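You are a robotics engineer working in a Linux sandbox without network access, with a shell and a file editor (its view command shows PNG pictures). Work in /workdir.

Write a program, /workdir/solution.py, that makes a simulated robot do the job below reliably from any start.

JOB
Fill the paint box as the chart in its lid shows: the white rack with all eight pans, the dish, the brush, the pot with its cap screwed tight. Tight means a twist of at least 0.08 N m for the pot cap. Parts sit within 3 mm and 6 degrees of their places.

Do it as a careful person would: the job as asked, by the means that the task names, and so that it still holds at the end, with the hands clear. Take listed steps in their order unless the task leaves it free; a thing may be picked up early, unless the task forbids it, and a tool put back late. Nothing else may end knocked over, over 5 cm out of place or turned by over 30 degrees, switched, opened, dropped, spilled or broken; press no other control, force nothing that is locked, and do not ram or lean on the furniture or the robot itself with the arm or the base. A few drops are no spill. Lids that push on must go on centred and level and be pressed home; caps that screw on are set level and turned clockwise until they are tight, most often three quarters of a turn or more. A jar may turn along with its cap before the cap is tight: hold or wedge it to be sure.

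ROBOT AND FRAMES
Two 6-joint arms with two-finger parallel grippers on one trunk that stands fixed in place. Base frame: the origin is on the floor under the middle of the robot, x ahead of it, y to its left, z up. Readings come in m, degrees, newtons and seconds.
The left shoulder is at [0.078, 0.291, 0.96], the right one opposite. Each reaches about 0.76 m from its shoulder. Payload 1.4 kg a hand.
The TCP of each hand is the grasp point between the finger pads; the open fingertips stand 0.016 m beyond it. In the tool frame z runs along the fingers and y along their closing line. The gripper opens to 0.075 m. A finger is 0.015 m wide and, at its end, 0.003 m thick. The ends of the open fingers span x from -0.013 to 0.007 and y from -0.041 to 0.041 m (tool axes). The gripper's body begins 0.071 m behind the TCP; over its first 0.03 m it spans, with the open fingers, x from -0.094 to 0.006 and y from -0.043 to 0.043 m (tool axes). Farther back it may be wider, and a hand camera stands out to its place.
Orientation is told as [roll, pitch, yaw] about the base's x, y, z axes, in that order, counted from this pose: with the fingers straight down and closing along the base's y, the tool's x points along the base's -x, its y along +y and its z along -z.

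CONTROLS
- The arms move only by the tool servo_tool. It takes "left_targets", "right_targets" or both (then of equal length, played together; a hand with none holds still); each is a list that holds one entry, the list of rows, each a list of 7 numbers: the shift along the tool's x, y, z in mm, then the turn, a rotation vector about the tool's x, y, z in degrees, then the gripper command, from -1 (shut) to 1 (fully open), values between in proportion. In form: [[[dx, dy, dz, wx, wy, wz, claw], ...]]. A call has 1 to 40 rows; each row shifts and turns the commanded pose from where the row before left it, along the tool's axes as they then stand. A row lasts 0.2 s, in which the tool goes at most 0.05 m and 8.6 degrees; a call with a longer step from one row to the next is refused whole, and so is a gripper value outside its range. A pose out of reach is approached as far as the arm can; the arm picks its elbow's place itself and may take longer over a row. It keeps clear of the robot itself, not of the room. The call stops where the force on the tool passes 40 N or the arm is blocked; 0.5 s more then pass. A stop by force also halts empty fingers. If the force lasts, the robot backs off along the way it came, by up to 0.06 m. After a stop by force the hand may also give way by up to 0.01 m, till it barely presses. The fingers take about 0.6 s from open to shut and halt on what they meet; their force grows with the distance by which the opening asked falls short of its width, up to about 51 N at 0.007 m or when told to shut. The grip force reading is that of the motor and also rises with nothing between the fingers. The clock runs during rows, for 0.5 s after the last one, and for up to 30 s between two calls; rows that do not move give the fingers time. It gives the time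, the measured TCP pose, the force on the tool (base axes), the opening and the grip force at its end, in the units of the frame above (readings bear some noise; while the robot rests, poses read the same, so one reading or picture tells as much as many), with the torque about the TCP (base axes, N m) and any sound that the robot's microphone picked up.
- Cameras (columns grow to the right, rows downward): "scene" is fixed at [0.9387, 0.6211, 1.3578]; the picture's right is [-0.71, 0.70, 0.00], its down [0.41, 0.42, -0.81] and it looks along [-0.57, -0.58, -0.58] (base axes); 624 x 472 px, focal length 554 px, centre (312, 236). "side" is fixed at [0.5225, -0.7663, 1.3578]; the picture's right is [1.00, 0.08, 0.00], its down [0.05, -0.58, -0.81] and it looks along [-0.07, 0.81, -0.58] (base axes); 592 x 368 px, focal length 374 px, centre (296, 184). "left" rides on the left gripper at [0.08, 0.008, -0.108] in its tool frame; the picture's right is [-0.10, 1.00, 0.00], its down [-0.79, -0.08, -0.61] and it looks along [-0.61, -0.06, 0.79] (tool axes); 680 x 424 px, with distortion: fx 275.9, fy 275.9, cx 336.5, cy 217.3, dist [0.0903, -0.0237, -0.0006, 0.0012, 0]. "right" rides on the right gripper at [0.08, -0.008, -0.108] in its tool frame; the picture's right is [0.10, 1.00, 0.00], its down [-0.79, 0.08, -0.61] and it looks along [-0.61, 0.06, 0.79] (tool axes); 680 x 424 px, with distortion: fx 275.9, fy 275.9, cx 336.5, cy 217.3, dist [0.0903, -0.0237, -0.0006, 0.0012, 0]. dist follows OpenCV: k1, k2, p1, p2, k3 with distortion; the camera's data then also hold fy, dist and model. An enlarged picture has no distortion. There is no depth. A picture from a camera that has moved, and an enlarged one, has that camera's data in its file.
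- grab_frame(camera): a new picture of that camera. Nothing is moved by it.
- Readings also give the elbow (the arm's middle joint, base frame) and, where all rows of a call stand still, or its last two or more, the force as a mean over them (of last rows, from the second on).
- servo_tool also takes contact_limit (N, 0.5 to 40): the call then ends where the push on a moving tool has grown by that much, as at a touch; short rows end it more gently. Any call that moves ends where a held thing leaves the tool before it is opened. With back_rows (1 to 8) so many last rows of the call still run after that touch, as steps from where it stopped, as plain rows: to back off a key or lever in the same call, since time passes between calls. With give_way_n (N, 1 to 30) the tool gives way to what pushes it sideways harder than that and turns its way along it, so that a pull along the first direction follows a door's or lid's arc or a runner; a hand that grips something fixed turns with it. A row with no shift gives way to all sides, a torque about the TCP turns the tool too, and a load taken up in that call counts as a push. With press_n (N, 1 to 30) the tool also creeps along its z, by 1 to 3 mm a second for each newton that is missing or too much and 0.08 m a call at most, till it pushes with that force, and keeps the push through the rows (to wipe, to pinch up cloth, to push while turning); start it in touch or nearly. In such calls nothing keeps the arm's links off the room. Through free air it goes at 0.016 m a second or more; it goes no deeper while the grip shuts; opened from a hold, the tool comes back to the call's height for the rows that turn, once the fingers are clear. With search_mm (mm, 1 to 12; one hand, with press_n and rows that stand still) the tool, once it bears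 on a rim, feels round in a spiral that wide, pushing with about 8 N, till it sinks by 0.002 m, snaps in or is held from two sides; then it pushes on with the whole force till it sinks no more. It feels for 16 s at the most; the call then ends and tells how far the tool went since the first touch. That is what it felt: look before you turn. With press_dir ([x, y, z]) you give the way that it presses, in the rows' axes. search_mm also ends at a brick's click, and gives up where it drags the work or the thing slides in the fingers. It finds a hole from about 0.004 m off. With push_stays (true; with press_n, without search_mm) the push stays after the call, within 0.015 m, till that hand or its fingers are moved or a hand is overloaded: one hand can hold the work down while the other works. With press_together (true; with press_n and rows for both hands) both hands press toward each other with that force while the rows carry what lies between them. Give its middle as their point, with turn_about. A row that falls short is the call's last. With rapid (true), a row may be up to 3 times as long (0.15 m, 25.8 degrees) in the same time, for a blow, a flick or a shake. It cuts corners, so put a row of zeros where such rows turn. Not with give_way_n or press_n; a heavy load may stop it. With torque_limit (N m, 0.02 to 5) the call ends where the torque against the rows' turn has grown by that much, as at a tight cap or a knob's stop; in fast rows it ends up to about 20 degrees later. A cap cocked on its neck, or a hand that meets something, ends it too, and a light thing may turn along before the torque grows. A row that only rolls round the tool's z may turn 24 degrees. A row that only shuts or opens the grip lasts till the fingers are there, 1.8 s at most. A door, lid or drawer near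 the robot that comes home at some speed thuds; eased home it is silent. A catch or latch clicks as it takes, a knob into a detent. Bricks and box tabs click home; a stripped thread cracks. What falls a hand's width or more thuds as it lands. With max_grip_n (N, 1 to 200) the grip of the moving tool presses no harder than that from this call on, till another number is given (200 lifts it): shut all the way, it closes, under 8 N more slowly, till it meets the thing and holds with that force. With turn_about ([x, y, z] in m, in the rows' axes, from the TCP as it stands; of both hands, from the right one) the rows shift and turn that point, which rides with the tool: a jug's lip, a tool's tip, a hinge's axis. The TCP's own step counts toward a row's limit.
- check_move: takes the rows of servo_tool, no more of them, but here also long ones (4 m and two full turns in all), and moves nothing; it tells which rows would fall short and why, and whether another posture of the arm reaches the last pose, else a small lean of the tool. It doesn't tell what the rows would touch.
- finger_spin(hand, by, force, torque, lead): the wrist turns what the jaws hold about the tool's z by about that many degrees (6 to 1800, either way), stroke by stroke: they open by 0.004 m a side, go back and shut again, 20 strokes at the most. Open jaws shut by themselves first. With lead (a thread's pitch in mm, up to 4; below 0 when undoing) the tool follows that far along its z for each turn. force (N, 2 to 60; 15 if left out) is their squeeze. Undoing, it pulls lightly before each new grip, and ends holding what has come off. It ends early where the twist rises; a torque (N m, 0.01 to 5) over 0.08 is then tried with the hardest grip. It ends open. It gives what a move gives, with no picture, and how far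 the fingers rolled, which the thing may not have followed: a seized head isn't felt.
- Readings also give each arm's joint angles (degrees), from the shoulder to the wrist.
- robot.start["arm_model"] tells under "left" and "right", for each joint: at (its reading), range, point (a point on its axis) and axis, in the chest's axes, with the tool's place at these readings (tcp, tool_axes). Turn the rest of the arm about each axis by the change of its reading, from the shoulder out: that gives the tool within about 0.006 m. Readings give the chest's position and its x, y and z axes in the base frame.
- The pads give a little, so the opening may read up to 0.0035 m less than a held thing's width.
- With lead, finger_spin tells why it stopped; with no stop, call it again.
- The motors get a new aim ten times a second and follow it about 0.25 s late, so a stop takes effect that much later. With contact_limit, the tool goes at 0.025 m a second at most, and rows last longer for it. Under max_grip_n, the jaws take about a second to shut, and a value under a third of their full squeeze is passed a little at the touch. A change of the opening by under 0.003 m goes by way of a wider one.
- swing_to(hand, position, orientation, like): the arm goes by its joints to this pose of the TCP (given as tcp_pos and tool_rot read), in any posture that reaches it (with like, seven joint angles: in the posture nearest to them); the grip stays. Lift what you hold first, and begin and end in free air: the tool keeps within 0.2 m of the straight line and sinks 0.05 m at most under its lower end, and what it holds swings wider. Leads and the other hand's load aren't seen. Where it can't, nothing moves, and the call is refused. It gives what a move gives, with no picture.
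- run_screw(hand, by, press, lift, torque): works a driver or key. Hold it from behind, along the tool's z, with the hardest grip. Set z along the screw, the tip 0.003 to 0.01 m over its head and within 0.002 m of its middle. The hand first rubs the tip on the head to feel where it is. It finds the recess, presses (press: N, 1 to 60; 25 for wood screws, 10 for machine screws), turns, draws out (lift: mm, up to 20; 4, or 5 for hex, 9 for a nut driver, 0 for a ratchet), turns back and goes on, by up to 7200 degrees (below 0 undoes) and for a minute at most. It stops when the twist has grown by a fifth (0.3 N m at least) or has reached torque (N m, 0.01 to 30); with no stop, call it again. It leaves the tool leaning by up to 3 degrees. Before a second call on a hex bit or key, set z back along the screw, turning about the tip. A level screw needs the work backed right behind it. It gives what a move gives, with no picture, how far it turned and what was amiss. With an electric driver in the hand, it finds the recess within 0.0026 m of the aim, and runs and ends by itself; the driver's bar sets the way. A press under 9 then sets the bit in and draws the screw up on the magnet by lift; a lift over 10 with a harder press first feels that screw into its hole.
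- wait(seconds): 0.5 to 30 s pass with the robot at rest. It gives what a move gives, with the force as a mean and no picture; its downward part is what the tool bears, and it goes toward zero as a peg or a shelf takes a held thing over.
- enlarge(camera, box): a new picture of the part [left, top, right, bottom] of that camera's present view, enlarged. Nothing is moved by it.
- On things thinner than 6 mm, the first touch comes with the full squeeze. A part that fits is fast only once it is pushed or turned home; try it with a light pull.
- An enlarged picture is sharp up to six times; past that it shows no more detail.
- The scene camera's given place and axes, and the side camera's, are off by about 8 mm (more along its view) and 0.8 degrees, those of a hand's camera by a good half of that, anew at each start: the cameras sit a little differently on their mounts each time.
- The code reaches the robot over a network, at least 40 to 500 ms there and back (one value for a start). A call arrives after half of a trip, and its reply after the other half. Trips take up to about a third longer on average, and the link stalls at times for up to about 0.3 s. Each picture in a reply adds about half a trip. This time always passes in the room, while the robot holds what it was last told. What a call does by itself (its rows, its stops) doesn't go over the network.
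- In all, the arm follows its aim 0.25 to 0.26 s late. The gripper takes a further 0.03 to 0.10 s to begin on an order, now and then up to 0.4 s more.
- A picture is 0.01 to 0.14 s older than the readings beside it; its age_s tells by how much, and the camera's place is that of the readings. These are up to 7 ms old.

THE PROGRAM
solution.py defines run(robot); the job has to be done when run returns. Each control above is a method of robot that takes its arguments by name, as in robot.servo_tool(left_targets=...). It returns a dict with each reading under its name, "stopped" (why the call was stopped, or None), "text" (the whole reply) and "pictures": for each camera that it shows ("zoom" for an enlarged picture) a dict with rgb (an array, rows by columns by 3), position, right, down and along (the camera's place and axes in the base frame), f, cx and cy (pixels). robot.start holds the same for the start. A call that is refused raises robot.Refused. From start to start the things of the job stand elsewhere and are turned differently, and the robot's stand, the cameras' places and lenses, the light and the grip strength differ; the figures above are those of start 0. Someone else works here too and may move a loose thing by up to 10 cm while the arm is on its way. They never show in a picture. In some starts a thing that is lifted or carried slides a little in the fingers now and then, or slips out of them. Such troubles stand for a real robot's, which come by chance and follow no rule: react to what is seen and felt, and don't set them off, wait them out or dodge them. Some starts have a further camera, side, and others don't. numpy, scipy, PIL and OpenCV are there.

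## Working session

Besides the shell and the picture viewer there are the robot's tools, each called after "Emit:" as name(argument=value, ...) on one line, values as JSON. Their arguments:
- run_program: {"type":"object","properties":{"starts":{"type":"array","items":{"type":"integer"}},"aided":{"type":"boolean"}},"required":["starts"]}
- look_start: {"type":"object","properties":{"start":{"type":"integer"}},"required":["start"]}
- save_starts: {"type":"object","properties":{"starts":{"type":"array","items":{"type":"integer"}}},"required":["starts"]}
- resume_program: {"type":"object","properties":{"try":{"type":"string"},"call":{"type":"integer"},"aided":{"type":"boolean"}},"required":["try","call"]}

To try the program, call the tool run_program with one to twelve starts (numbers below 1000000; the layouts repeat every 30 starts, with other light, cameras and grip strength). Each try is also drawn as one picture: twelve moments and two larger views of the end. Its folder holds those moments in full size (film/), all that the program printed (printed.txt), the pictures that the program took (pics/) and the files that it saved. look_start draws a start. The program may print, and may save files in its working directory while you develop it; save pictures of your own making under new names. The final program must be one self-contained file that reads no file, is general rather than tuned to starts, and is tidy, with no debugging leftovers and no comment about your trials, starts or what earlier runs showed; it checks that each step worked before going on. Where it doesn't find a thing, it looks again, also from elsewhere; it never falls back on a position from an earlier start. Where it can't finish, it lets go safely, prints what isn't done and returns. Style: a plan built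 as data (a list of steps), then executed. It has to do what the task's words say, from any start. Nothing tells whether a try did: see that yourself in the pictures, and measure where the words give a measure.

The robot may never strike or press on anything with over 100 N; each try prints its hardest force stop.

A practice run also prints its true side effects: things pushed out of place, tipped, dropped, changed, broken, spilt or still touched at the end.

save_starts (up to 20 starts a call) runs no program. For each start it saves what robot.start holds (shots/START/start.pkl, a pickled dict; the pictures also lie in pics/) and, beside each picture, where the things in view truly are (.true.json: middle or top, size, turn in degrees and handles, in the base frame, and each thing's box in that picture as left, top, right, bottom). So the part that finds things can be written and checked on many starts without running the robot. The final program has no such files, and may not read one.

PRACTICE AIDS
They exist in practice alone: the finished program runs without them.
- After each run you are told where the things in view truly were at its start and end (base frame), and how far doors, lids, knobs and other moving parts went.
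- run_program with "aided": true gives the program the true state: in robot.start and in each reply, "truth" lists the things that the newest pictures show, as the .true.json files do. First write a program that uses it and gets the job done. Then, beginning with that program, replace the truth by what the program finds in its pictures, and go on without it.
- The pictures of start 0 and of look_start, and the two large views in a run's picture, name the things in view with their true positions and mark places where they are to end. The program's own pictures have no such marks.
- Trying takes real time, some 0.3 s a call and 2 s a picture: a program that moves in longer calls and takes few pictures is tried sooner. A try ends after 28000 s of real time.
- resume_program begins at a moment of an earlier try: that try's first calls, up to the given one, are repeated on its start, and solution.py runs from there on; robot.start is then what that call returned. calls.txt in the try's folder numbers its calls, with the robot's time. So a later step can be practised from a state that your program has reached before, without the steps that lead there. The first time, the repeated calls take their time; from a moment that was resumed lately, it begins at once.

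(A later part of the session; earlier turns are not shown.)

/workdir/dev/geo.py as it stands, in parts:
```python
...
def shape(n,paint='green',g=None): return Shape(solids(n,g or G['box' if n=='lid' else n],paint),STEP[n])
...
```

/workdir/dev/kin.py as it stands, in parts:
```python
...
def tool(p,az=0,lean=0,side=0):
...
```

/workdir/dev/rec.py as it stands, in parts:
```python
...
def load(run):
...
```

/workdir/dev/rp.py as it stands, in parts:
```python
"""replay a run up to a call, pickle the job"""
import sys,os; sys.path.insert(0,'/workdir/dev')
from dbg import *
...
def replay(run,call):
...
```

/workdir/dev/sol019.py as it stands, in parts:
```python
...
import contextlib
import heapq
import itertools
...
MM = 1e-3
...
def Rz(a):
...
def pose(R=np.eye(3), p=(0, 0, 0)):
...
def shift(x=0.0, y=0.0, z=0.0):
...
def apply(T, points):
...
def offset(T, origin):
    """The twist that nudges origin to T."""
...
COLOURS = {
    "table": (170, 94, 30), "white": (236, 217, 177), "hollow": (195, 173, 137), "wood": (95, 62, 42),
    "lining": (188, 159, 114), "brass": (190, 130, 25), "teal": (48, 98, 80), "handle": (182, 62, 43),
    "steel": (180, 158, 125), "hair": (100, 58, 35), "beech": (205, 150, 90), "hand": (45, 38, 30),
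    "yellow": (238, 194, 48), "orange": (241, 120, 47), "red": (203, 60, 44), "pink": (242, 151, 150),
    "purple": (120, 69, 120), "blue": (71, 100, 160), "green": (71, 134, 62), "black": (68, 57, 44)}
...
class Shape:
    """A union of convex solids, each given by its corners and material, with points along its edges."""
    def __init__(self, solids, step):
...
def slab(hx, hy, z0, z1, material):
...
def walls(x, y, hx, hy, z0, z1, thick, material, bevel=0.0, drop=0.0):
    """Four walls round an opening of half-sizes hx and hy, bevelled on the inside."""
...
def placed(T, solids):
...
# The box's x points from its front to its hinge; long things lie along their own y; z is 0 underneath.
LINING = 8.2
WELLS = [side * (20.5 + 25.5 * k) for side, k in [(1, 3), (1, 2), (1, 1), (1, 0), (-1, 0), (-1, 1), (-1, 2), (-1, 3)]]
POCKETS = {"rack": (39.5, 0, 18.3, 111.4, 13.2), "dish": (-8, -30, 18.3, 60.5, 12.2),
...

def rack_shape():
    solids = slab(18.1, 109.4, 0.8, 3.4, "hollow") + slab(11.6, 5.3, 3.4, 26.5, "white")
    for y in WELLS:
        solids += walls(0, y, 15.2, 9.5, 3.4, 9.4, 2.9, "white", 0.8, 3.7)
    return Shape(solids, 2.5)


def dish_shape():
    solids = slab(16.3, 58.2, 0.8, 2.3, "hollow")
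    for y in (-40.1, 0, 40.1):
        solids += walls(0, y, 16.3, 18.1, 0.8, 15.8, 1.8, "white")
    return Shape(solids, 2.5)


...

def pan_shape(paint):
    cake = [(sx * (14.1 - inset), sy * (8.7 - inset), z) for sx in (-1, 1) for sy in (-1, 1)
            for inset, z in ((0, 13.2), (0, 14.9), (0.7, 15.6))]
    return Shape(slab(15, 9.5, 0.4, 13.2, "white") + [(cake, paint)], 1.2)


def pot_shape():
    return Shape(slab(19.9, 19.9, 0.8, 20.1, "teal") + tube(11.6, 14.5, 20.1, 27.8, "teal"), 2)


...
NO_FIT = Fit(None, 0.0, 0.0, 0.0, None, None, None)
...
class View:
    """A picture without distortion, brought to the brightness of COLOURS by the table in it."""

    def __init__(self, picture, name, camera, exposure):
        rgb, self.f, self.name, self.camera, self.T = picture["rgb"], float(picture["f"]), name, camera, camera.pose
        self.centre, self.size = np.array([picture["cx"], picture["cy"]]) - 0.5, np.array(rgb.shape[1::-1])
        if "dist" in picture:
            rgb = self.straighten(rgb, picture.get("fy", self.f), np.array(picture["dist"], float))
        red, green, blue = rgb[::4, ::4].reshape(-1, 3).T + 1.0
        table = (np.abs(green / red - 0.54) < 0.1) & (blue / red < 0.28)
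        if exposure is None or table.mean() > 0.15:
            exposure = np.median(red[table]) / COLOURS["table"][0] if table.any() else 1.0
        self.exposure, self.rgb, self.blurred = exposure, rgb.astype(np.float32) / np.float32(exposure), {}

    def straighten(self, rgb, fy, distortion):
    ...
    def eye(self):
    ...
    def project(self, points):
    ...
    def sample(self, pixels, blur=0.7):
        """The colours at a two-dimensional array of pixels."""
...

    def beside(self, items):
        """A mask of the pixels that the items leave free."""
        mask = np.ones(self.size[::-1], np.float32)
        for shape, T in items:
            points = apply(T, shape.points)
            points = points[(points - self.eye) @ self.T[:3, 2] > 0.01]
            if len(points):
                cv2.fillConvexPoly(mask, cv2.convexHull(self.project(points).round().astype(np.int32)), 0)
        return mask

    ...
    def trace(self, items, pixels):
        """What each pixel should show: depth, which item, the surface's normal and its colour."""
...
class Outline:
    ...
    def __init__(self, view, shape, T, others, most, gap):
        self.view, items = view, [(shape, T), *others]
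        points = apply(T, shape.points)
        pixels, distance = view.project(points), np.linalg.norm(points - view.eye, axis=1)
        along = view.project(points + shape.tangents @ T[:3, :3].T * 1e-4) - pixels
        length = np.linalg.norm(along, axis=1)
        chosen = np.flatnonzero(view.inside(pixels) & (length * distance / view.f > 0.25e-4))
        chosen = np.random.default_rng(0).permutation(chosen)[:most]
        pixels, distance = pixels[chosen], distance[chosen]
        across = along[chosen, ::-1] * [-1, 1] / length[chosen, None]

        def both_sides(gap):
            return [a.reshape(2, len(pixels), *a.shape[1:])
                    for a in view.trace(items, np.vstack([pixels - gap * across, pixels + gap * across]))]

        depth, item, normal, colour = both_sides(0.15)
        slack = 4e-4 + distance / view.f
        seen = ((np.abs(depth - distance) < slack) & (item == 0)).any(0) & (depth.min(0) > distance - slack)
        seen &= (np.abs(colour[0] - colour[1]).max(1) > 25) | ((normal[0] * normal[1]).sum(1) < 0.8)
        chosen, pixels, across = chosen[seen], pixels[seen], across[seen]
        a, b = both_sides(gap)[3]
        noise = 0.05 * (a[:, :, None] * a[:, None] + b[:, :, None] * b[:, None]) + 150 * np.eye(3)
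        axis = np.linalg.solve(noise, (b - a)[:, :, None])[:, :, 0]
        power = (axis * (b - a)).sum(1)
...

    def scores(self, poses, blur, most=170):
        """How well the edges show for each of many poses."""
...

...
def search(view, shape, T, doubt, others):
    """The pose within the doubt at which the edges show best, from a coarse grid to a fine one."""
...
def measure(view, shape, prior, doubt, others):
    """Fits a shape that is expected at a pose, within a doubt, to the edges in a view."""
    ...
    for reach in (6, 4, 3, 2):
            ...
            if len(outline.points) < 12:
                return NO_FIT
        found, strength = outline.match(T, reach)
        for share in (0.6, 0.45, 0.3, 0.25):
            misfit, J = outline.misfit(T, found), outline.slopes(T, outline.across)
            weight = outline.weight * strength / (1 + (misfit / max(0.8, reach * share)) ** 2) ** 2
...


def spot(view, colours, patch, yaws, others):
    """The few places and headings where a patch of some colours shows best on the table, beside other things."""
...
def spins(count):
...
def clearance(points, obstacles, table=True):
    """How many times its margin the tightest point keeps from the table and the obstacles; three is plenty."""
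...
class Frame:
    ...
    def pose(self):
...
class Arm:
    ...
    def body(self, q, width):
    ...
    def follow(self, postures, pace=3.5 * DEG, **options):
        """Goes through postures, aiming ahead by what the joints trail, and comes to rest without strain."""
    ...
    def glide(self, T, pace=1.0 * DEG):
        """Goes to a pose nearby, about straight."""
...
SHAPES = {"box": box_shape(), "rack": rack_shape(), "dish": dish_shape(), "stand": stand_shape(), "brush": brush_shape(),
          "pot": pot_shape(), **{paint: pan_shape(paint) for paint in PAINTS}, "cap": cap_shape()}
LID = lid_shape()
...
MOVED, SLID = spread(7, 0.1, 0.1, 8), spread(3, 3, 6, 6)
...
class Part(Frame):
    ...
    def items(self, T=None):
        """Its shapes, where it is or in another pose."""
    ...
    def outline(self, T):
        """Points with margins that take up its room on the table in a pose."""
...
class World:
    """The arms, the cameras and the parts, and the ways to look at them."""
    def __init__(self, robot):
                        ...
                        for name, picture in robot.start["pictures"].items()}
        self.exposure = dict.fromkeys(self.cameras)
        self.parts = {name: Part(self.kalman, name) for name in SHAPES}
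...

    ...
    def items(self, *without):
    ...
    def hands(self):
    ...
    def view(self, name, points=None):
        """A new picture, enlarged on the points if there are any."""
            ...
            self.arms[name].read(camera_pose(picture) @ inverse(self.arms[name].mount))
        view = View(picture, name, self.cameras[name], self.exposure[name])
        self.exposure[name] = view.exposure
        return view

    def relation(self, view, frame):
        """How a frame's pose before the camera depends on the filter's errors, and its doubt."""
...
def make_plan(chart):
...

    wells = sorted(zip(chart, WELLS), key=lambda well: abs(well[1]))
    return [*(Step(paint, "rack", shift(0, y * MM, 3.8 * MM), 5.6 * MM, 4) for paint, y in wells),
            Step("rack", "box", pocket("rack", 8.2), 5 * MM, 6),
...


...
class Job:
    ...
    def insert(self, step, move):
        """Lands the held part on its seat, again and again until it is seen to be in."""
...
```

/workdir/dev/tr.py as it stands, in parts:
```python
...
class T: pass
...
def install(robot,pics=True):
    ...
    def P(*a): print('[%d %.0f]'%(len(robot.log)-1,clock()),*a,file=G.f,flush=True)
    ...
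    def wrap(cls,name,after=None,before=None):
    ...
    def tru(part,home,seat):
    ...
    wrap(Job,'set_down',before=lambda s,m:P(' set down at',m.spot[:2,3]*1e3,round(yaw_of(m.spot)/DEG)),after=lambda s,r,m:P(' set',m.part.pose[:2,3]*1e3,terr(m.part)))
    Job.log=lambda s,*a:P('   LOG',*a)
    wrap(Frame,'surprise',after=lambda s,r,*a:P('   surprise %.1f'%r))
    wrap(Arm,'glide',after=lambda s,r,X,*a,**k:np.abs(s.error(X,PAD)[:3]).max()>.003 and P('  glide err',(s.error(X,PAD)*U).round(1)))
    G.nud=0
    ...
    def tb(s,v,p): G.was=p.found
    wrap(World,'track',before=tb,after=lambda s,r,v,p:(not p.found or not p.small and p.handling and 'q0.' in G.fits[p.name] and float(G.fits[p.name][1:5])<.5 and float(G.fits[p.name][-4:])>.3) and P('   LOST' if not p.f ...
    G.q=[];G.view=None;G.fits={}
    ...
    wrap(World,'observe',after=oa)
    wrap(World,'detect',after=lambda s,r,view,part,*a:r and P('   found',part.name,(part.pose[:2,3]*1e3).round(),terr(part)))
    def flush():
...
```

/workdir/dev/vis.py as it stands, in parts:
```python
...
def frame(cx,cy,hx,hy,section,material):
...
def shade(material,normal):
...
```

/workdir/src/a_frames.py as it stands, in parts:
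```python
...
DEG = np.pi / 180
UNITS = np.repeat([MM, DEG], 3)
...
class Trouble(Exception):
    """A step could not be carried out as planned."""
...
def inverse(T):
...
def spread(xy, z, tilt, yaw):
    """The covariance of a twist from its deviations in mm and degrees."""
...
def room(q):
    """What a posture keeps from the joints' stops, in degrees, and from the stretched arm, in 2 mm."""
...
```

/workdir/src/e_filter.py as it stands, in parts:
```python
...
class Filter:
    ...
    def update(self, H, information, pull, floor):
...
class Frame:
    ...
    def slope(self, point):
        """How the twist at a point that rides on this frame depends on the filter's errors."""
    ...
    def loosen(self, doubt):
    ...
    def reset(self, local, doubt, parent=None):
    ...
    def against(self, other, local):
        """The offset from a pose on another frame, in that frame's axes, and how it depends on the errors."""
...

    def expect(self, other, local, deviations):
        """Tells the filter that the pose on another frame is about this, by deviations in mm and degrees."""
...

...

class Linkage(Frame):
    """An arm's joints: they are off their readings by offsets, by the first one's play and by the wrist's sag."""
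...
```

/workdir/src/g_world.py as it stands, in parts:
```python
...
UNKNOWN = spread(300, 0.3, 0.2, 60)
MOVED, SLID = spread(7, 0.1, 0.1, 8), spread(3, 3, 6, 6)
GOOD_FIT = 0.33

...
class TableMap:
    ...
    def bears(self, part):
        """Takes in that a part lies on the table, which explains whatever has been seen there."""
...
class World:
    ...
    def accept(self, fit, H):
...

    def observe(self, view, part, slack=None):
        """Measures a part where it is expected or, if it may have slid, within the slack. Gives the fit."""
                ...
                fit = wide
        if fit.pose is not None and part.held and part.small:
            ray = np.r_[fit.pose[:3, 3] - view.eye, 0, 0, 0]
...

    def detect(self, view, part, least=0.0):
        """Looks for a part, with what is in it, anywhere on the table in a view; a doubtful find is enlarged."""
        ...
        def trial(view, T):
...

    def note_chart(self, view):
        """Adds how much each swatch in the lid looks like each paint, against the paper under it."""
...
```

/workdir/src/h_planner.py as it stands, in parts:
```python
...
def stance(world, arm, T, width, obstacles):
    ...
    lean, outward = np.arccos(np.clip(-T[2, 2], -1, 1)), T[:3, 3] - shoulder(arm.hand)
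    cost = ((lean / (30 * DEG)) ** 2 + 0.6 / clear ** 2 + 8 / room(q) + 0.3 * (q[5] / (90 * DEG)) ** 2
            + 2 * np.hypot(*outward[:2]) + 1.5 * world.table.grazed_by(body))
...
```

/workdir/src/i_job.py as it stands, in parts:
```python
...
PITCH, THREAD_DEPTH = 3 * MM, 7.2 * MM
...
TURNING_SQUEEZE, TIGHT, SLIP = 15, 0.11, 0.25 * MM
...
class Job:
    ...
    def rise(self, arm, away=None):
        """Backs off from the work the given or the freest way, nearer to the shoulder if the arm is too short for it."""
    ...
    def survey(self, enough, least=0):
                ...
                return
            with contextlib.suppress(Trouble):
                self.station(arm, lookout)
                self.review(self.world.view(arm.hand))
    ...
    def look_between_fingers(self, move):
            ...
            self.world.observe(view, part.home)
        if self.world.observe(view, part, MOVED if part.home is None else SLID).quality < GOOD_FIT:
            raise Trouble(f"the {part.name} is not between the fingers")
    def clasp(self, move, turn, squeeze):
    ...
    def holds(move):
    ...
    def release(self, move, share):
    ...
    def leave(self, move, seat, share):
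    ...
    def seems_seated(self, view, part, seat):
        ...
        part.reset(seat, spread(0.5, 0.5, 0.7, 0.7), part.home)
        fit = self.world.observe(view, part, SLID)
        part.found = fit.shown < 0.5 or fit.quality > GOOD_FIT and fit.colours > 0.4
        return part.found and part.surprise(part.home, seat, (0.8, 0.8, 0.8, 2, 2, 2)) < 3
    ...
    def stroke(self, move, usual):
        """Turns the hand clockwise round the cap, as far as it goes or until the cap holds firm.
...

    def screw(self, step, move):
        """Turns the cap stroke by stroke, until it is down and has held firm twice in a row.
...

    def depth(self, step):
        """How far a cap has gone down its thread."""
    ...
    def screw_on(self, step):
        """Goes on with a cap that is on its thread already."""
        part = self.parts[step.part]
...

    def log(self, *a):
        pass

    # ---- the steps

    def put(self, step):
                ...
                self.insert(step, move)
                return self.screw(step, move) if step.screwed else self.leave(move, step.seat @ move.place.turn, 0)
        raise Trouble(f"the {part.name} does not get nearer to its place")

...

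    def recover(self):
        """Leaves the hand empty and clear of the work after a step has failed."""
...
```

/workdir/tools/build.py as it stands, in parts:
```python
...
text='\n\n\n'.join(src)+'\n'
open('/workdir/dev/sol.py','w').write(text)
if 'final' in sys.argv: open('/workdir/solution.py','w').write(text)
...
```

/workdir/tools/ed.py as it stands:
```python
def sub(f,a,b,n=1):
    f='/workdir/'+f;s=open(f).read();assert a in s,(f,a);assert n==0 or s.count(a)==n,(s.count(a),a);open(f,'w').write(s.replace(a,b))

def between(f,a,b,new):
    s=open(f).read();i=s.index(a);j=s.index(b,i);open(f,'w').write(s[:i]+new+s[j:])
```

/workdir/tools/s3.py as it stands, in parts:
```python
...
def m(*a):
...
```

View /tmp/a.png

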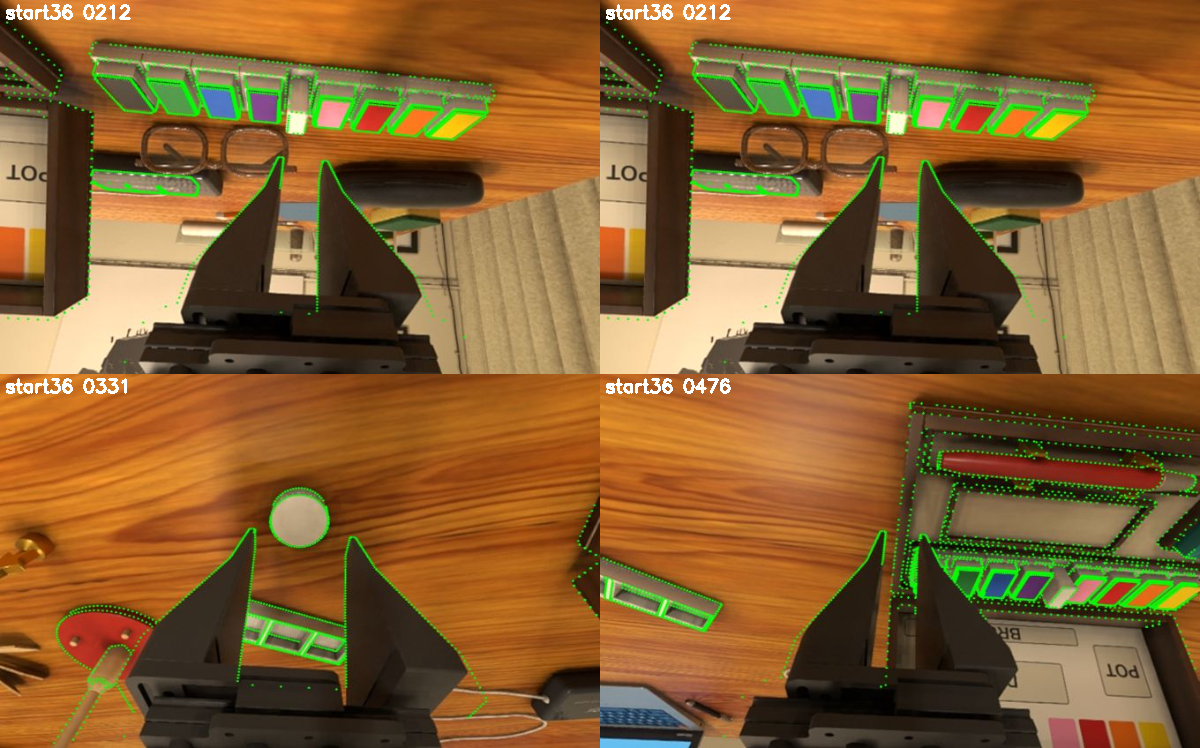

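```bash
cd /workdir && python - <<'E'
import sys; sys.path.insert(0,'tools')
from ed import *
# shapes
between('src/b_shapes.py',"def rack_shape():","def dish_shape():",'''@functools.cache
def rack_shape(pans=()):
    """The rack, with the pans that are given by their paint and well."""
    solids = slab(18.1, 109.4, 0.8, 3.4, "hollow") + slab(11.6, 5.3, 3.4, 26.5, "white")
    for y in WELLS:
        solids += walls(0, y, 15.2, 9.5, 3.4, 9.4, 2.9, "white", 0.8, 3.7)
    for paint, y in pans:
        solids += placed(shift(0, y, WELL_FLOOR), pan_solids(paint))
    return Shape(solids, 2.5)


''')
between('src/b_shapes.py',"def pan_shape(paint):","def pot_shape():",'''def pan_solids(paint):
    cake = [(sx * (14.1 - inset), sy * (8.7 - inset), z) for sx in (-1, 1) for sy in (-1, 1)
            for inset, z in ((0, 13.2), (0, 14.9), (0.7, 15.6))]
    return slab(15, 9.5, 0.4, 13.2, "white") + [(cake, paint)]


''')
sub('src/b_shapes.py',"LINING = 8.2\n","LINING, WELL_FLOOR = 8.2, 3.8 * MM\n")
sub('src/g_world.py',"paint: pan_shape(paint) for","paint: Shape(pan_solids(paint), 1.2) for")
sub('src/i_job.py',"shift(0, y * MM, 3.8 * MM)","shift(0, y * MM, WELL_FLOOR)")
sub('src/a_frames.py',"import heapq","import functools\nimport heapq")
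# vision
sub('src/c_vision.py','''    def __init__(self, picture, name, camera, exposure):''','''    def __init__(self, picture, name, camera, exposures):''')
sub('src/c_vision.py','''        if exposure is None or table.mean() > 0.15:
            exposure = np.median(red[table]) / COLOURS["table"][0] if table.any() else 1.0
        self.exposure, self.rgb, self.blurred = exposure, rgb.astype(np.float32) / np.float32(exposure), {}
''','''        if not exposures or table.mean() > 0.15:
            exposures.append(np.median(red[table]) / COLOURS["table"][0] if table.any() else 1.0)
        exposure = max(exposures[-1], 0.7 * np.percentile(exposures, 80))
        self.rgb, self.blurred = rgb.astype(np.float32) / np.float32(exposure), {}
''')
sub('src/c_vision.py','''by the table in it."""''','''by the table in it, unless that lies in deep shade."""''')
sub('src/c_vision.py','''    def beside(self, items):''','''    def looks_down_on(self, point):
        return self.eye[2] - point[2] > 0.36 * np.linalg.norm(self.eye - point)

    def shaded(self, colours, pixels):
        """The colours expected at some pixels, each as dark or light as the picture has those of its kind."""
        shades = (self.sample(pixels[None])[0] * colours).sum(1) / (colours ** 2).sum(1)
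        kinds = np.unique(colours.round(), axis=0, return_inverse=True)[1].ravel()
        for kind in range(kinds.max() + 1):
            shades[kinds == kind] = np.median(np.r_[shades[kinds == kind], 1, 1])
        return colours * np.clip(shades, 0.4, 1.25)[:, None]

    def beside(self, items):''')
between('src/c_vision.py','''        a, b = both_sides(gap)[3]''','''    def scores(self''','''        colours = both_sides(gap)[3]
        axis, power = self.contrast(*colours)
        strong = (power > 0.6) & (colours.max((0, 2)) > 80)
        self.points, self.across, self.colours = shape.points[chosen[strong]], across[strong], colours[:, strong]
        self.axis, self.weight = axis[strong] / power[strong, None], np.clip(power[strong] / 6, 0.15, 1)

    @staticmethod
    def contrast(a, b):
        """The direction in colour that tells two sides apart best, and how well it does."""
        noise = 0.05 * (a[:, :, None] * a[:, None] + b[:, :, None] * b[:, None]) + 150 * np.eye(3)
        axis = np.linalg.solve(noise, (b - a)[:, :, None])[:, :, 0]
        return axis, (axis * (b - a)).sum(1)

    def allow_for_shade(self, T):
        pixels = self.view.project(apply(T, self.points)) + np.array([-2.5, 2.5])[:, None, None] * self.across
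        axis, power = self.contrast(*self.view.shaded(np.vstack(self.colours), np.vstack(pixels)).reshape(2, -1, 3))
        self.axis = axis / np.maximum(power, 0.8)[:, None]

''')
sub('src/c_vision.py','''                return NO_FIT
        found, strength''','''                return NO_FIT
        if reach < 4:
            outline.allow_for_shade(T)
        found, strength''')
sub('src/g_world.py',"self.exposure = dict.fromkeys(self.cameras)","self.exposures = {name: [] for name in self.cameras}")
sub('src/g_world.py','''        view = View(picture, name, self.cameras[name], self.exposure[name])
        self.exposure[name] = view.exposure
        return view
''','''        return View(picture, name, self.cameras[name], self.exposures[name])
''')
E
head -14 src/a_frames.py; python tools/build.py
cat > tools/v3.py <<'E'
"""old module drives a replay; new measure compared"""
import sys,importlib.util; sys.path.insert(0,'/workdir/dev')
def mod(name,f):
    s=importlib.util.spec_from_file_location(name,f);m=importlib.util.module_from_spec(s);sys.modules[name]=m;s.loader.exec_module(m);return m
new=mod('new','/workdir/dev/sol.py');old=mod('sol','/workdir/dev/sol019.py')
from rp import *
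om=old.measure;rng=np.random.default_rng(0);R=[];names={id(s):n for n,s in old.SHAPES.items()}
oo=old.World.observe
def ob(s,view,part,slack=None):
    H,doubt=s.relation(view,part);others=s.items(part)+part.items()[1:]+s.hands();T=part.pose
    f0=om(view,part.shape,T,doubt,others)
    if f0.shown>.5 and (part.held or part.home is not None or rng.random()<.25):
        v=new.View.__new__(new.View);v.__dict__=view.__dict__
        f1=new.measure(v,part.shape,T,doubt,others)
        a=rng.uniform(0,7);Tn=shift(.035*np.cos(a),.035*np.sin(a))@T@pose(Rz(.5));own=H[:,part.slot];dn=doubt+own@SLID@own.T
        n0,n1=(om(view,part.shape,Tn,dn,others),new.measure(v,part.shape,Tn,dn,others)) if rng.random()<.5 else (NO_FIT,NO_FIT)
        bad=lambda n:n.quality if n.shown>.5 and np.linalg.norm(n.pose[:3,3]-T[:3,3])>.01 else np.nan
        R.append((part.name,s.robot.i,part.held,f0.quality,f1.quality,bad(n0),bad(n1),*(offset(f1.pose,f0.pose)*U if f1.pose is not None else [0]*6)))
    return oo(s,view,part,slack)
old.World.observe=ob
try: replay(sys.argv[1],int(sys.argv[2]))
except Exception as e: print(repr(e))
pickle.dump(R,open('/tmp/v3_%s.pkl'%sys.argv[1],'wb'))
E
(OMP_NUM_THREADS=1 python tools/v3.py 019_start33 330 >/tmp/o1 2>&1 &  OMP_NUM_THREADS=1 python tools/v3.py 019_start36 200 >/tmp/o2 2>&1; wait); tail -n2 /tmp/o1 /tmp/o2
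cat > tools/v4.py <<'E'
import pickle,glob,numpy as np
np.set_printoptions(precision=2,suppress=True)
R=[r for f in glob.glob('/tmp/v3_*.pkl') for r in pickle.load(open(f,'rb'))]
for nm,sel in [('pans held',lambda r:r[2] and r[0] not in('rack','dish','pot','brush','cap')),('pans',lambda r:not r[2] and r[0] not in('box','rack','dish','pot','brush','cap','stand'))]+[(n,lambda r,n=n:r[0]==n) for n in('box','rack','dish','pot','brush','cap')]:
    A=np.array([r[3:] for r in R if sel(r)])
    if len(A): print(nm,len(A),'old',np.percentile(A[:,0],[0,10,50]),'new',np.percentile(A[:,1],[0,10,50]),'neg old',np.nanpercentile(A[:,2],[50,90,100]),'new',np.nanpercentile(A[:,3],[50,90,100]),'d',np.percentile(np.abs(A[:,4:]),90,axis=0))
E
python tools/v4.py 2>/dev/null
```

```text
"""Fills the paint box as the chart in its lid shows.

The parts are found by colour and measured by fitting their edges to the pictures. One Kalman
filter holds the places of the parts together with the errors of the arms and the cameras. The job
is a list of steps (see make_plan); each is carried out, looked at, and repeated if it did not hold.
Lengths are in metres, except in the tables of shapes and grips, which are in millimetres.
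"""
import contextlib
import functools
import heapq
import itertools
from collections import Counter, namedtuple

import cv2
2017 lines
==> /tmp/o1 <==
Trouble: the red or the rack is not where it should be.

==> /tmp/o2 <==
Trouble: the pink is not between the fingers.
pans held 49 old [0.29 0.43 0.55] new [0.39 0.55 0.66] neg old [0.1  0.34 0.43] new [0.13 0.45 0.49] d [0.34 0.23 0.3  0.46 0.56 0.13]
pans 51 old [0.31 0.62 0.77] new [0.55 0.67 0.78] neg old [0.12 0.37 0.49] new [0.15 0.37 0.43] d [0.08 0.08 0.11 0.05 0.06 0.11]
box 7 old [0.75 0.76 0.79] new [0.76 0.78 0.82] neg old [0.31 0.33 0.34] new [0.34 0.37 0.38] d [0.1  0.04 0.1  0.02 0.01 0.02]
rack 13 old [0.61 0.64 0.72] new [0.62 0.65 0.73] neg old [0.14 0.33 0.38] new [0.16 0.33 0.37] d [0.08 0.07 0.09 0.01 0.02 0.03]
dish 9 old [0.42 0.5  0.57] new [0.43 0.52 0.6 ] neg old [0.29 0.56 0.58] new [0.3  0.57 0.59] d [0.03 0.06 0.02 0.05 0.05 0.03]
pot 3 old [0.8  0.81 0.85] new [0.75 0.77 0.86] neg old [nan nan nan] new [nan nan nan] d [0.05 0.11 0.15 0.02 0.03 0.03]
brush 6 old [0.8  0.8  0.86] new [0.83 0.83 0.89] neg old [0.15 0.2  0.21] new [0.18 0.21 0.22] d [0.09 0.11 0.08 0.04 0.05 0.06]
cap 4 old [0.75 0.77 0.84] new [0.79 0.81 0.86] neg old [0.25 0.44 0.48] new [0.25 0.44 0.49] d [0.31 0.08 0.07 0.01 0.02 0.04]
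```

```bash
cd /workdir && cat > tools/sl.py <<'E'
import re,glob,sys
for f in sorted(x for p in sys.argv[1:] for x in glob.glob(f'/workdir/runs/{p}/trace.txt')):
    held=False;n=0;o=[]
    for l in open(f):
        if 'PICK' in l: name=l.split()[3]
        if ' held w' in l: held=True
        if 'sight [' in l and held:
            held=False;n+=1;v=[float(x) for x in re.search(r'sight \[(.*?)\]',l)[1].split()]
            if max(abs(v[0]),abs(v[1]))>4.5 or max(map(abs,v[3:]))>3.5: o.append((l.split()[0],name,v))
    print(f.split('/')[3],n,*o)
E
python tools/sl.py '017*' '018*' '019*'
```

```text
017_start10 13 ('[236', 'rack', [-11.2, -2.6, 14.2, -0.6, 1.3, -0.2])
017_start4 13 ('[195', 'rack', [-5.6, 1.8, 21.4, 0.2, 1.1, -0.6])
017_start5 14 ('[322', 'rack', [-6.9, -3.0, 15.8, -0.8, 2.0, -0.0])
017_start7 13 ('[507', 'rack', [5.2, 1.3, 32.9, 4.0, -0.6, -0.8])
018_start0 15 ('[36', 'pink', [-1.7, 6.5, 30.4, 0.2, 0.3, 0.5]) ('[63', 'purple', [-5.9, -1.3, 28.4, -0.0, -0.3, 0.4]) ('[209', 'black', [-7.0, 2.0, 24.7, 0.0, 0.2, -0.3])
018_start16 12 ('[208', 'rack', [-4.7, -0.7, 33.2, -0.5, 0.5, -0.3])
018_start7 13
018_start9 13
019_start32 14
019_start33 14 ('[51', 'pink', [-4.9, 2.1, 28.7, 0.1, 1.1, 0.1]) ('[74', 'purple', [-4.7, 4.8, 24.1, 0.4, 1.5, 0.4])
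019_start35 13
019_start36 13
019_start38 13
019_start41 13
019_start42 12
019_start46 13 ('[238', 'rack', [-1.4, 4.6, 28.7, 0.2, 0.8, 0.3])
```

```bash
cd /workdir && sed -n 20,169p src/a_frames.py; python - <<'E'
import sys; sys.path.insert(0,'/workdir/dev')
from dbg import *
print([(a,round(room(np.array([0,60,a,40,90,0])*DEG),1)) for a in (16,20,24,28,33,38,43,50,60,70)])
E
```

```text
MM = 1e-3
DEG = np.pi / 180
UNITS = np.repeat([MM, DEG], 3)
TABLE = 0.76
SIDE = {"left": 1, "right": -1}
UP = np.array([0.0, 0.0, 1.0])


class Trouble(Exception):
    """A step could not be carried out as planned."""


# ---------------------------------------------------------------- poses and the arms' kinematics

DOWN = np.diag([-1.0, 1.0, -1.0])
LIMITS = np.array([[-148, 173], [-88, 118], [2, 175], [-88, 88], [2, 178], [-118, 118]]) * DEG
UPPER_ARM, FOREARM, FOREARM_BEND = 0.264, np.hypot(0.245, 0.06), np.arctan2(0.245, 0.06)
WRIST_TO_TCP = np.array([0.1663, 0.0, -0.044])
HAND_MIDDLE, HAND_WEIGHT = np.array([-0.04, 0, -0.125]), 12.0
WRIST_GIVE, PLAY = np.array([0, 0, 0, 0.65, 0.6, 0]) * DEG, 0.13 * DEG


def turn(vector):
    return cv2.Rodrigues(np.asarray(vector, float))[0]


def turn_vector(R):
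    return Rotation.from_matrix(R).as_rotvec()


def Rx(a):
    return np.array([[1, 0, 0], [0, np.cos(a), -np.sin(a)], [0, np.sin(a), np.cos(a)]])


def Ry(a):
    return np.array([[np.cos(a), 0, np.sin(a)], [0, 1, 0], [-np.sin(a), 0, np.cos(a)]])


def Rz(a):
    return np.array([[np.cos(a), -np.sin(a), 0], [np.sin(a), np.cos(a), 0], [0, 0, 1]])


def pose(R=np.eye(3), p=(0, 0, 0)):
    T = np.eye(4)
    T[:3, :3], T[:3, 3] = R, p
    return T


def shift(x=0.0, y=0.0, z=0.0):
    return pose(p=(x, y, z))


def on_table(x, y, yaw):
    return pose(Rz(yaw), (x, y, TABLE))


def yaw_of(T):
    return np.arctan2(T[1, 0], T[0, 0])


def inverse(T):
    return pose(T[:3, :3].T, -T[:3, :3].T @ T[:3, 3])


def apply(T, points):
    return points @ T[:3, :3].T + T[:3, 3]


def nudge(T, twist):
    """T shifted, and turned about its own origin, along the outer axes."""
    return pose(turn(twist[3:]) @ T[:3, :3], T[:3, 3] + twist[:3])


def offset(T, origin):
    """The twist that nudges origin to T."""
    return np.r_[T[:3, 3] - origin[:3, 3], turn_vector(T[:3, :3] @ origin[:3, :3].T)]


def lever(arm):
    """Carries a twist over to a point that lies `arm` from its pivot."""
    A = np.eye(6)
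    A[:3, 3:] = np.cross(arm, np.eye(3))
    return A


def spread(xy, z, tilt, yaw):
    """The covariance of a twist from its deviations in mm and degrees."""
    return np.diag([xy * MM, xy * MM, z * MM, tilt * DEG, tilt * DEG, yaw * DEG]) ** 2


def tool_axes(heading, lean):
    """Fingers down, leaning towards the heading, and closing across it."""
    return Rz(heading) @ Ry(-lean) @ DOWN


def shoulder(hand):
    return np.array([0.06, 0.3 * SIDE[hand], 0.96])


def links(hand, q):
    """The frames of the six joints and of the TCP."""
    s = SIDE[hand]
    steps = (pose(Rz(-s * q[0]), shoulder(hand)), pose(Ry(q[1]), (0.02, 0, 0)),
             pose(Ry(q[2] - np.pi / 2), (0, 0, UPPER_ARM)), pose(Ry(q[3]), (0.245, 0, 0.06)),
             pose(Rz(s * (q[4] - np.pi / 2)), (0.074, 0, 0)), pose(Rx(-s * q[5])),
             pose(Ry(np.pi / 2), WRIST_TO_TCP))
    return np.array(list(itertools.accumulate(steps, np.matmul)))


def forward(hand, q):
    return links(hand, q)[-1]


def jacobian(hand, q, point):
    """The twist at a point of the hand for a turn of each joint."""
    F, s = links(hand, q), SIDE[hand]
    axes = np.array([-s * F[0, :3, 2], F[1, :3, 1], F[2, :3, 1], F[3, :3, 1], s * F[4, :3, 2], -s * F[5, :3, 0]])
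    return np.vstack([np.cross(axes, point - F[:6, :3, 3]).T, axes.T])


def burden(hand, q):
    """The torque of the hand's weight on each joint."""
    return jacobian(hand, q, apply(forward(hand, q), HAND_MIDDLE))[2] * -HAND_WEIGHT


def joints(hand, T):
    """The joint angles for a pose of the TCP, or None if it is too far."""
    s = SIDE[hand]
    R = T[:3, :3] @ Ry(-np.pi / 2)
    wrist = T[:3, 3] - R @ WRIST_TO_TCP - shoulder(hand)
    heading = np.arctan2(wrist[1], wrist[0])
    R = Rz(-heading) @ R
    yaw, pitch = np.arcsin(np.clip(R[1, 0], -1, 1)), np.arctan2(-R[2, 0], R[0, 0])
    R = Rz(-yaw) @ Ry(-pitch) @ R
    out, up = np.hypot(*wrist[:2]) - 0.02 - 0.074 * np.cos(pitch), wrist[2] + 0.074 * np.sin(pitch)
    cosine = (out ** 2 + up ** 2 - UPPER_ARM ** 2 - FOREARM ** 2) / (2 * UPPER_ARM * FOREARM)
    if abs(cosine) > 1:
        return None
    bend = np.arccos(cosine)
    lift = np.arctan2(out, up) - np.arctan2(FOREARM * np.sin(bend), UPPER_ARM + FOREARM * cosine)
    elbow = bend - FOREARM_BEND + np.pi / 2
    return np.array([-s * heading, lift, elbow, pitch - lift - elbow + np.pi / 2,
                     np.pi / 2 + s * yaw, -s * np.arctan2(R[2, 1], R[1, 1])])


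def room(q):
    """What a posture keeps from the joints' stops, in degrees, and from the stretched arm, in 2 mm."""
    if q is None:
        return -1.0
    slack = (UPPER_ARM + FOREARM) * (1 - np.cos((q[2] + FOREARM_BEND - np.pi / 2) / 2))
[(16, np.float64(-1.0)), (20, np.float64(-0.6)), (24, np.float64(0.0)), (28, np.float64(1.0)), (33, np.float64(2.6)), (38, np.float64(4.8)), (43, np.float64(7.4)), (50, np.float64(11.8)), (60, np.float64(19.7)), (70, np.float64(29.5))]
```

```bash
cd /workdir && python - <<'E'
import sys; sys.path.insert(0,'tools')
from ed import *
sub('src/h_planner.py',"+ 8 / room(q)","+ 12 / room(q)")
sub('src/g_world.py','''MOVED, SLID = spread(7, 0.1, 0.1, 8), spread(3, 3, 6, 6)
''','''# How far a part may have gone unseen: on the table, off its seat, and between the pads.
MOVED, UNSEATED, SLID = spread(7, 0.1, 0.1, 8), spread(3, 3, 6, 6), np.diag(np.array([4, 1, 4, 2.5, 11, 2.5]) * UNITS) ** 2
''')
between('src/g_world.py',"    def observe(self, view, part, slack=None):","        if fit.pose is not None and part.held",'''    def figure(self, part, T):
        """The shape that a part in a pose is fitted by, and the other things in the picture. Its pans help to fit the rack."""
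        riders = self.riders(part)
        pans = [rider for rider in riders if part.name == "rack" and rider.seat is not None]
        carried = [(rider.shape, T @ inverse(part.pose) @ rider.pose) for rider in riders if rider.found and rider not in pans]
        return (rack_shape(tuple((pan.name, pan.seat[1, 3]) for pan in pans)) if pans else part.shape,
                self.items(part, *riders) + part.items(T)[1:] + carried + self.hands())

    def observe(self, view, part, slack=None):
        """Measures a part where it is expected or, if it may have slid, within the slack. Gives the fit."""
        H, doubt = self.relation(view, part)
        shape, others = self.figure(part, part.pose)
        fit = measure(view, shape, part.pose, doubt, others)
        if slack is not None and fit.shown > 0.2 and fit.quality < 0.85:
            doubt = doubt + H[:, part.slot] @ slack @ H[:, part.slot].T
            wide = measure(view, shape, part.pose, doubt, others)
            if wide.quality > max(fit.quality + 0.06, part.look.sure - 0.1) and deviations(offset(wide.pose, part.pose), doubt) < 5:
                part.loosen(slack)
                fit = wide
''')
between('src/g_world.py',"    def detect(self, view, part, least=0.0):","    def note_chart(self, view):",'''    def trial(self, view, part, T, slack):
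        """Fits a part where it might be. Gives the score, the fit and the pose tried."""
        H = view.camera.slope(T[:3, 3])
        deviation = np.sqrt(np.diag(H @ self.kalman.cov @ H.T))
        shape, others = self.figure(part, T)
        fit = measure(view, shape, T, slack + spread(0, 0.5 + deviation[2] / MM, 0.3 + deviation[3:5].max() / DEG, 0), others)
        return part.score(fit), fit, T

    def detect(self, view, part, least=0.0):
        """Looks for a part, with what is in it, anywhere on the table in a view; a doubtful find is enlarged."""
        view.T, least, riders = view.camera.pose, max(least, part.look.sure), self.riders(part)
        slack = spread(0.1 * part.shape.radius / MM + 4, 0, 0, 6)
        places = spot(view, {each.look.colour for each in [part, *riders]}, part.look.patch, part.look.yaws * DEG,
                      self.items(part, *riders) + self.hands())
        places = [T @ variant for T in places for variant in (spins(2) if riders else part.look.variants)
                  if view.looks_down_on(T[:3, 3]) and (not part.found or np.linalg.norm(T[:3, 3] - part.pose[:3, 3]) < 0.15)]
        score, fit, T = max((self.trial(view, part, T, slack) for T in places), key=lambda entry: entry[0], default=(0, None, None))
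        if part.shape.radius < 0.13 and part.handling and not part.found and 0.6 * least < score <= least:
            view = self.view(view.name, apply(T, 1.5 * part.skin))
            score, fit, T = self.trial(view, part, T, slack)
        if score > least:
            part.reset(T, UNKNOWN)
            part.found, part.ever_found, part.seat = self.accept(fit, self.relation(view, part)[0]), True, None

    def track(self, view, part):
        """Follows up a part that lies on the table. A long one can seem to fit where it no longer is."""
        part.loosen(spread(0.5, 0, 0, 0.5))
        view.T = view.camera.pose
        if not view.looks_down_on(part.pose[:3, 3]):
            return
        fit = self.observe(view, part, MOVED)
        if fit.quality > part.look.sure and part.handling:
            self.table.bears(part)
        if fit.quality < GOOD_FIT and fit.shown > (0.7 if part.small else 0.45):
            part.found = False
        elif not part.small and part.handling and fit.shown > 0.3 and fit.quality < 0.55:
            self.detect(view, part, part.score(fit) + 0.08)

''')
sub('src/a_frames.py','''def tool_axes(''','''def deviations(twist, doubt):
    return np.sqrt(twist @ np.linalg.solve(doubt, twist))


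def tool_axes(''')
between('src/e_filter.py',"    def expect(self, other, local, deviations):","class Linkage",'''    def expect(self, other, local, within):
        """Tells the filter that the pose on another frame is about this, within some mm and degrees."""
        off, H = self.against(other, local)
        information = np.diag((np.array(within) * UNITS) ** -2.0)
        self.kalman.update(H, information, -information @ off, 0)

    def surprise(self, other, local, within):
        """By how many deviations the frame seems to be off a pose on another frame."""
        off, H = self.against(other, local)
        return deviations(off, H @ self.kalman.cov @ H.T + np.diag(np.array(within) * UNITS) ** 2)


''')
sub('src/i_job.py',"MOVED if part.home is None else SLID)","MOVED if part.home is None else UNSEATED)")
sub('src/i_job.py','''        fit = self.world.observe(view, part, SLID)
        part.found''','''        fit = self.world.observe(view, part, UNSEATED)
        part.found''')
between('src/i_job.py',"    def screw(self, step, move):","    def depth(self, step):",'''    def wind(self, step, move, usual):
        """Makes one stroke, lets go, turns back and looks how far the cap has come."""
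        twists, postures, firm = self.stroke(move, usual)
        depth = self.depth(step) + self.holds(move) * PITCH * (len(twists) - firm) * 15 / 360
        self.release(move, 0.8)
        move.part.reset(shift(z=-min(depth, THREAD_DEPTH)) @ step.seat @ move.place.turn, spread(0.3, 1, 0.7, 0.1), self.parts[step.home])
        move.arm.follow([*postures[:0:-3], postures[0]])
        self.look_between_fingers(move)
        return twists, firm

    def screw(self, step, move):
        """Turns the cap stroke by stroke, until it is down and has held firm twice in a row.

        A first stroke with open fingers shows what twist the joints take by themselves.
        """
        felt, firm_strokes = [self.wind(step, move, None)[0]], 0
        for _ in range(round(1200 * DEG / move.place.sweep)):
            self.clasp(move, np.eye(4), TURNING_SQUEEZE)
            twists, firm = self.wind(step, move, np.median(felt[:5], axis=0))
            felt, firm_strokes = (felt, firm_strokes + 1) if firm else (felt + [twists], 0)
            if firm_strokes > 1 and self.depth(step) > 0.7 * THREAD_DEPTH:
                return self.leave(move, shift(z=-THREAD_DEPTH) @ step.seat @ move.place.turn, 0.8)
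        raise Trouble(f"the {move.part.name} does not get tight")

''')
sub('src/i_job.py','''"""Goes on with a cap that is on its thread already."""''','''"""Takes a cap that is on its thread with the grasp that turns it best, and screws it tight."""''')
sub('src/i_job.py','''    def log(self, *a):
        pass

''','')
sub('src/i_job.py','''                return self.screw(step, move) if step.screwed else self.leave(move, step.seat @ move.place.turn, 0)
''','''                if not step.screwed:
                    return self.leave(move, step.seat @ move.place.turn, 0)
                self.wind(step, move, None)
                self.rise(move.arm, move.place.away)
''')
sub('src/i_job.py','''    def recover(self):''','''    def lower(self, move):
        """Brings a held part straight down onto whatever is under it."""
        part, arm = move.part, move.arm
        obstacles = self.world.obstacles(part, *self.world.riders(part))
        points = np.vstack([np.pad(apply(part.pose, part.skin), ((0, 0), (0, 1)), constant_values=MM), arm.body(arm.q, arm.width)])
        drop = next(drop for drop in itertools.count(0, 2 * MM) if clearance(points - [0, 0, drop + 2 * MM, 0], obstacles) < 0.5)
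        arm.glide(shift(z=-drop) @ arm.tool.pose)

    def recover(self):''')
between('src/i_job.py','''        with contextlib.suppress(Trouble):
            if part.held and self.holds(move) and part.name != "box":''','''        with contextlib.suppress(Trouble):
            if arm.opening == 0:''','''        for put_down in (self.put_aside, self.lower):
            with contextlib.suppress(Trouble):
                if part.held and self.holds(move) and part.name != "box":
                    put_down(move)
''')
sub('dev/tr.py',"    Job.log=lambda s,*a:P('   LOG',*a)\n","    wrap(Job,'wind',after=lambda s,r,st,m,u:P('   LOG %.1f'%(s.depth(st)/MM),r,tru(m.part,s.parts['pot'],st.seat)))\n")
sub('dev/tr.py',"""wrap(World,'detect',after=lambda s,r,view,part,*a:r and P(""","""def db(s,v,p,*a): G.before=p.local
    wrap(World,'detect',before=db,after=lambda s,r,view,part,*a:np.abs(part.local-G.before).max()>1e-9 and P(""")
sub('dev/tr.py',"p.handling and 'q0.' in G.fits[p.name]","p.handling and 'q0.' in G.fits.get(p.name,'')")
E
python tools/build.py; python -c "
import sys; sys.path.insert(0,'dev'); import tr"; cat tools/p3.py; cat tools/s3.py
```

```text
2045 lines
import sys,pickle,time; sys.path.insert(0,'/workdir/dev')
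from p2 import *
def lean(m): return np.arccos(-m.hold[2,2])/DEG*np.sign(LEANS[m.grasp%len(LEANS)]+1e-6)
def fake_table(job):
    w=job.world;bx=job.parts['box'].pose[0,3]
    for p in job.parts.values():
        if p.found: w.table.bears(p)
    w.table.covered[:]=(TABLE_CELLS[...,0]>bx+.04)&(np.abs(TABLE_CELLS[...,1]-job.parts['box'].pose[1,3])>.21)
def simulate(job,only=None):
    w=job.world;w.table.grazed_by=lambda p:False;line='';fake_table(job);plan=make_plan(PAINTS);worst=0
    while step:=job.next_step(plan):
        part,home=job.parts[step.part],job.parts[step.home]
        if part.found and (only is None or step.part in only):
            try:
                for k in range(6):
                    m=choose_move(w,part,step,job.grudges)
                    line+=' %s:%s%.0f/%.0f%s(%.0f)'%(m.part.name[:3],m.arm.hand[0],m.grip.width,lean(m),'s%.0f'%(m.place.sweep/DEG) if m.place.sweep else '',m.cost)
                    if m.spot is None: break
                    line+='@%.2f,%.2f'%tuple(m.spot[:2,3])+(str((offset(m.spot,m.part.pose)/UNITS)[[0,1,5]].round()) if m.part.name=='box' else '');m.part.reset(m.spot,spread(1,1,1,1))
            except Trouble as t:
                line+=' **%s**'%t;job.failures[step.part]+=2;continue
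        part.reset(step.seat,spread(1,1,1,1),home);part.found=part.ever_found=True;part.seat=step.seat
    return line
if __name__=='__main__':
  for n in map(int,sys.argv[1:]) if len(sys.argv)>1 else range(20):
    job,tr=setup(n);t0=time.time();print(n,simulate(job),'%.0fs'%(time.time()-t0),flush=True)
import sys,time; sys.path.insert(0,'dev')
from dbg import *
from rec import *
from summ2 import truth
Q=[]
om=sol.measure
def m(*a):
    f=om(*a);Q.append(f);return f
sol.measure=m
S={};ims=[]
for st in map(int,sys.argv[1].split(',')):
    r=Replay(f'011_start{st}');w=World(r);tr=truths(truth(st));t0=time.time();line=''
    for k in range(4):
        for h,a in w.arms.items():
            a.send([a.q])
            if r.log[r.i+1][0]=='servo_tool': a.send([a.q])
            if k in (0,3): w.calibrate(a)
            v=w.view(h)
            for p in w.parts.values():
                if p.found: w.observe(v,p)
            for n,p in w.parts.items():
                Q.clear()
                if n!='box' and not w.parts['box'].found: break
                if not p.found and w.detect(v,p) and k>0: line+=f' {n}@{k}{h[0]}'
                for f in Q:
                    if f.quality>0 and n=='stand': S.setdefault((n,True),[]).append(f.quality)
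                    elif f.quality>0:
                        D=w.parts['box'].pose[:3,3]-tr['box'][:3,3] if w.parts['box'].found else 0*UP
                        e=perr(n,f.pose,shift(*D)@tr[n]);ok=bool(np.abs(e[:2]).max()<45 and abs(e[2])<20);sc=f.quality*min(1,f.shown+.2);S.setdefault((n,ok),[]).append(sc)
                        if not ok and sc>.43 and n!='brush':
                            u=v.project(f.pose[:3,3]).astype(int);im=np.pad(draw(v,[(p.shape,f.pose)],2),((90,90),(90,90),(0,0)))[max(2*u[1],0):2*u[1]+180,max(2*u[0],0):2*u[0]+180].copy();cv2.putText(im,f'{st} {n} {sc:.2f}',(2,12),0,.45,(255,255,255));ims.append(im)
    E=np.array([perr(n,p.pose,tr[n]) for n,p in w.parts.items() if p.found and n in tr])
    print(st,'%.0fs'%(time.time()-t0),line,'missing',[n for n,p in w.parts.items() if not p.found],'mean',E.mean(0).round(1),'max',np.abs(E-E.mean(0)).max(0).round(1),flush=True)
for n in SHAPES: print(n,'true',np.sort(S.get((n,True),[]))[:12].round(2),'false',np.sort(S.get((n,False),[]))[::-1][:4].round(2))
if ims: mont(ims,'view/a.png',6)
```

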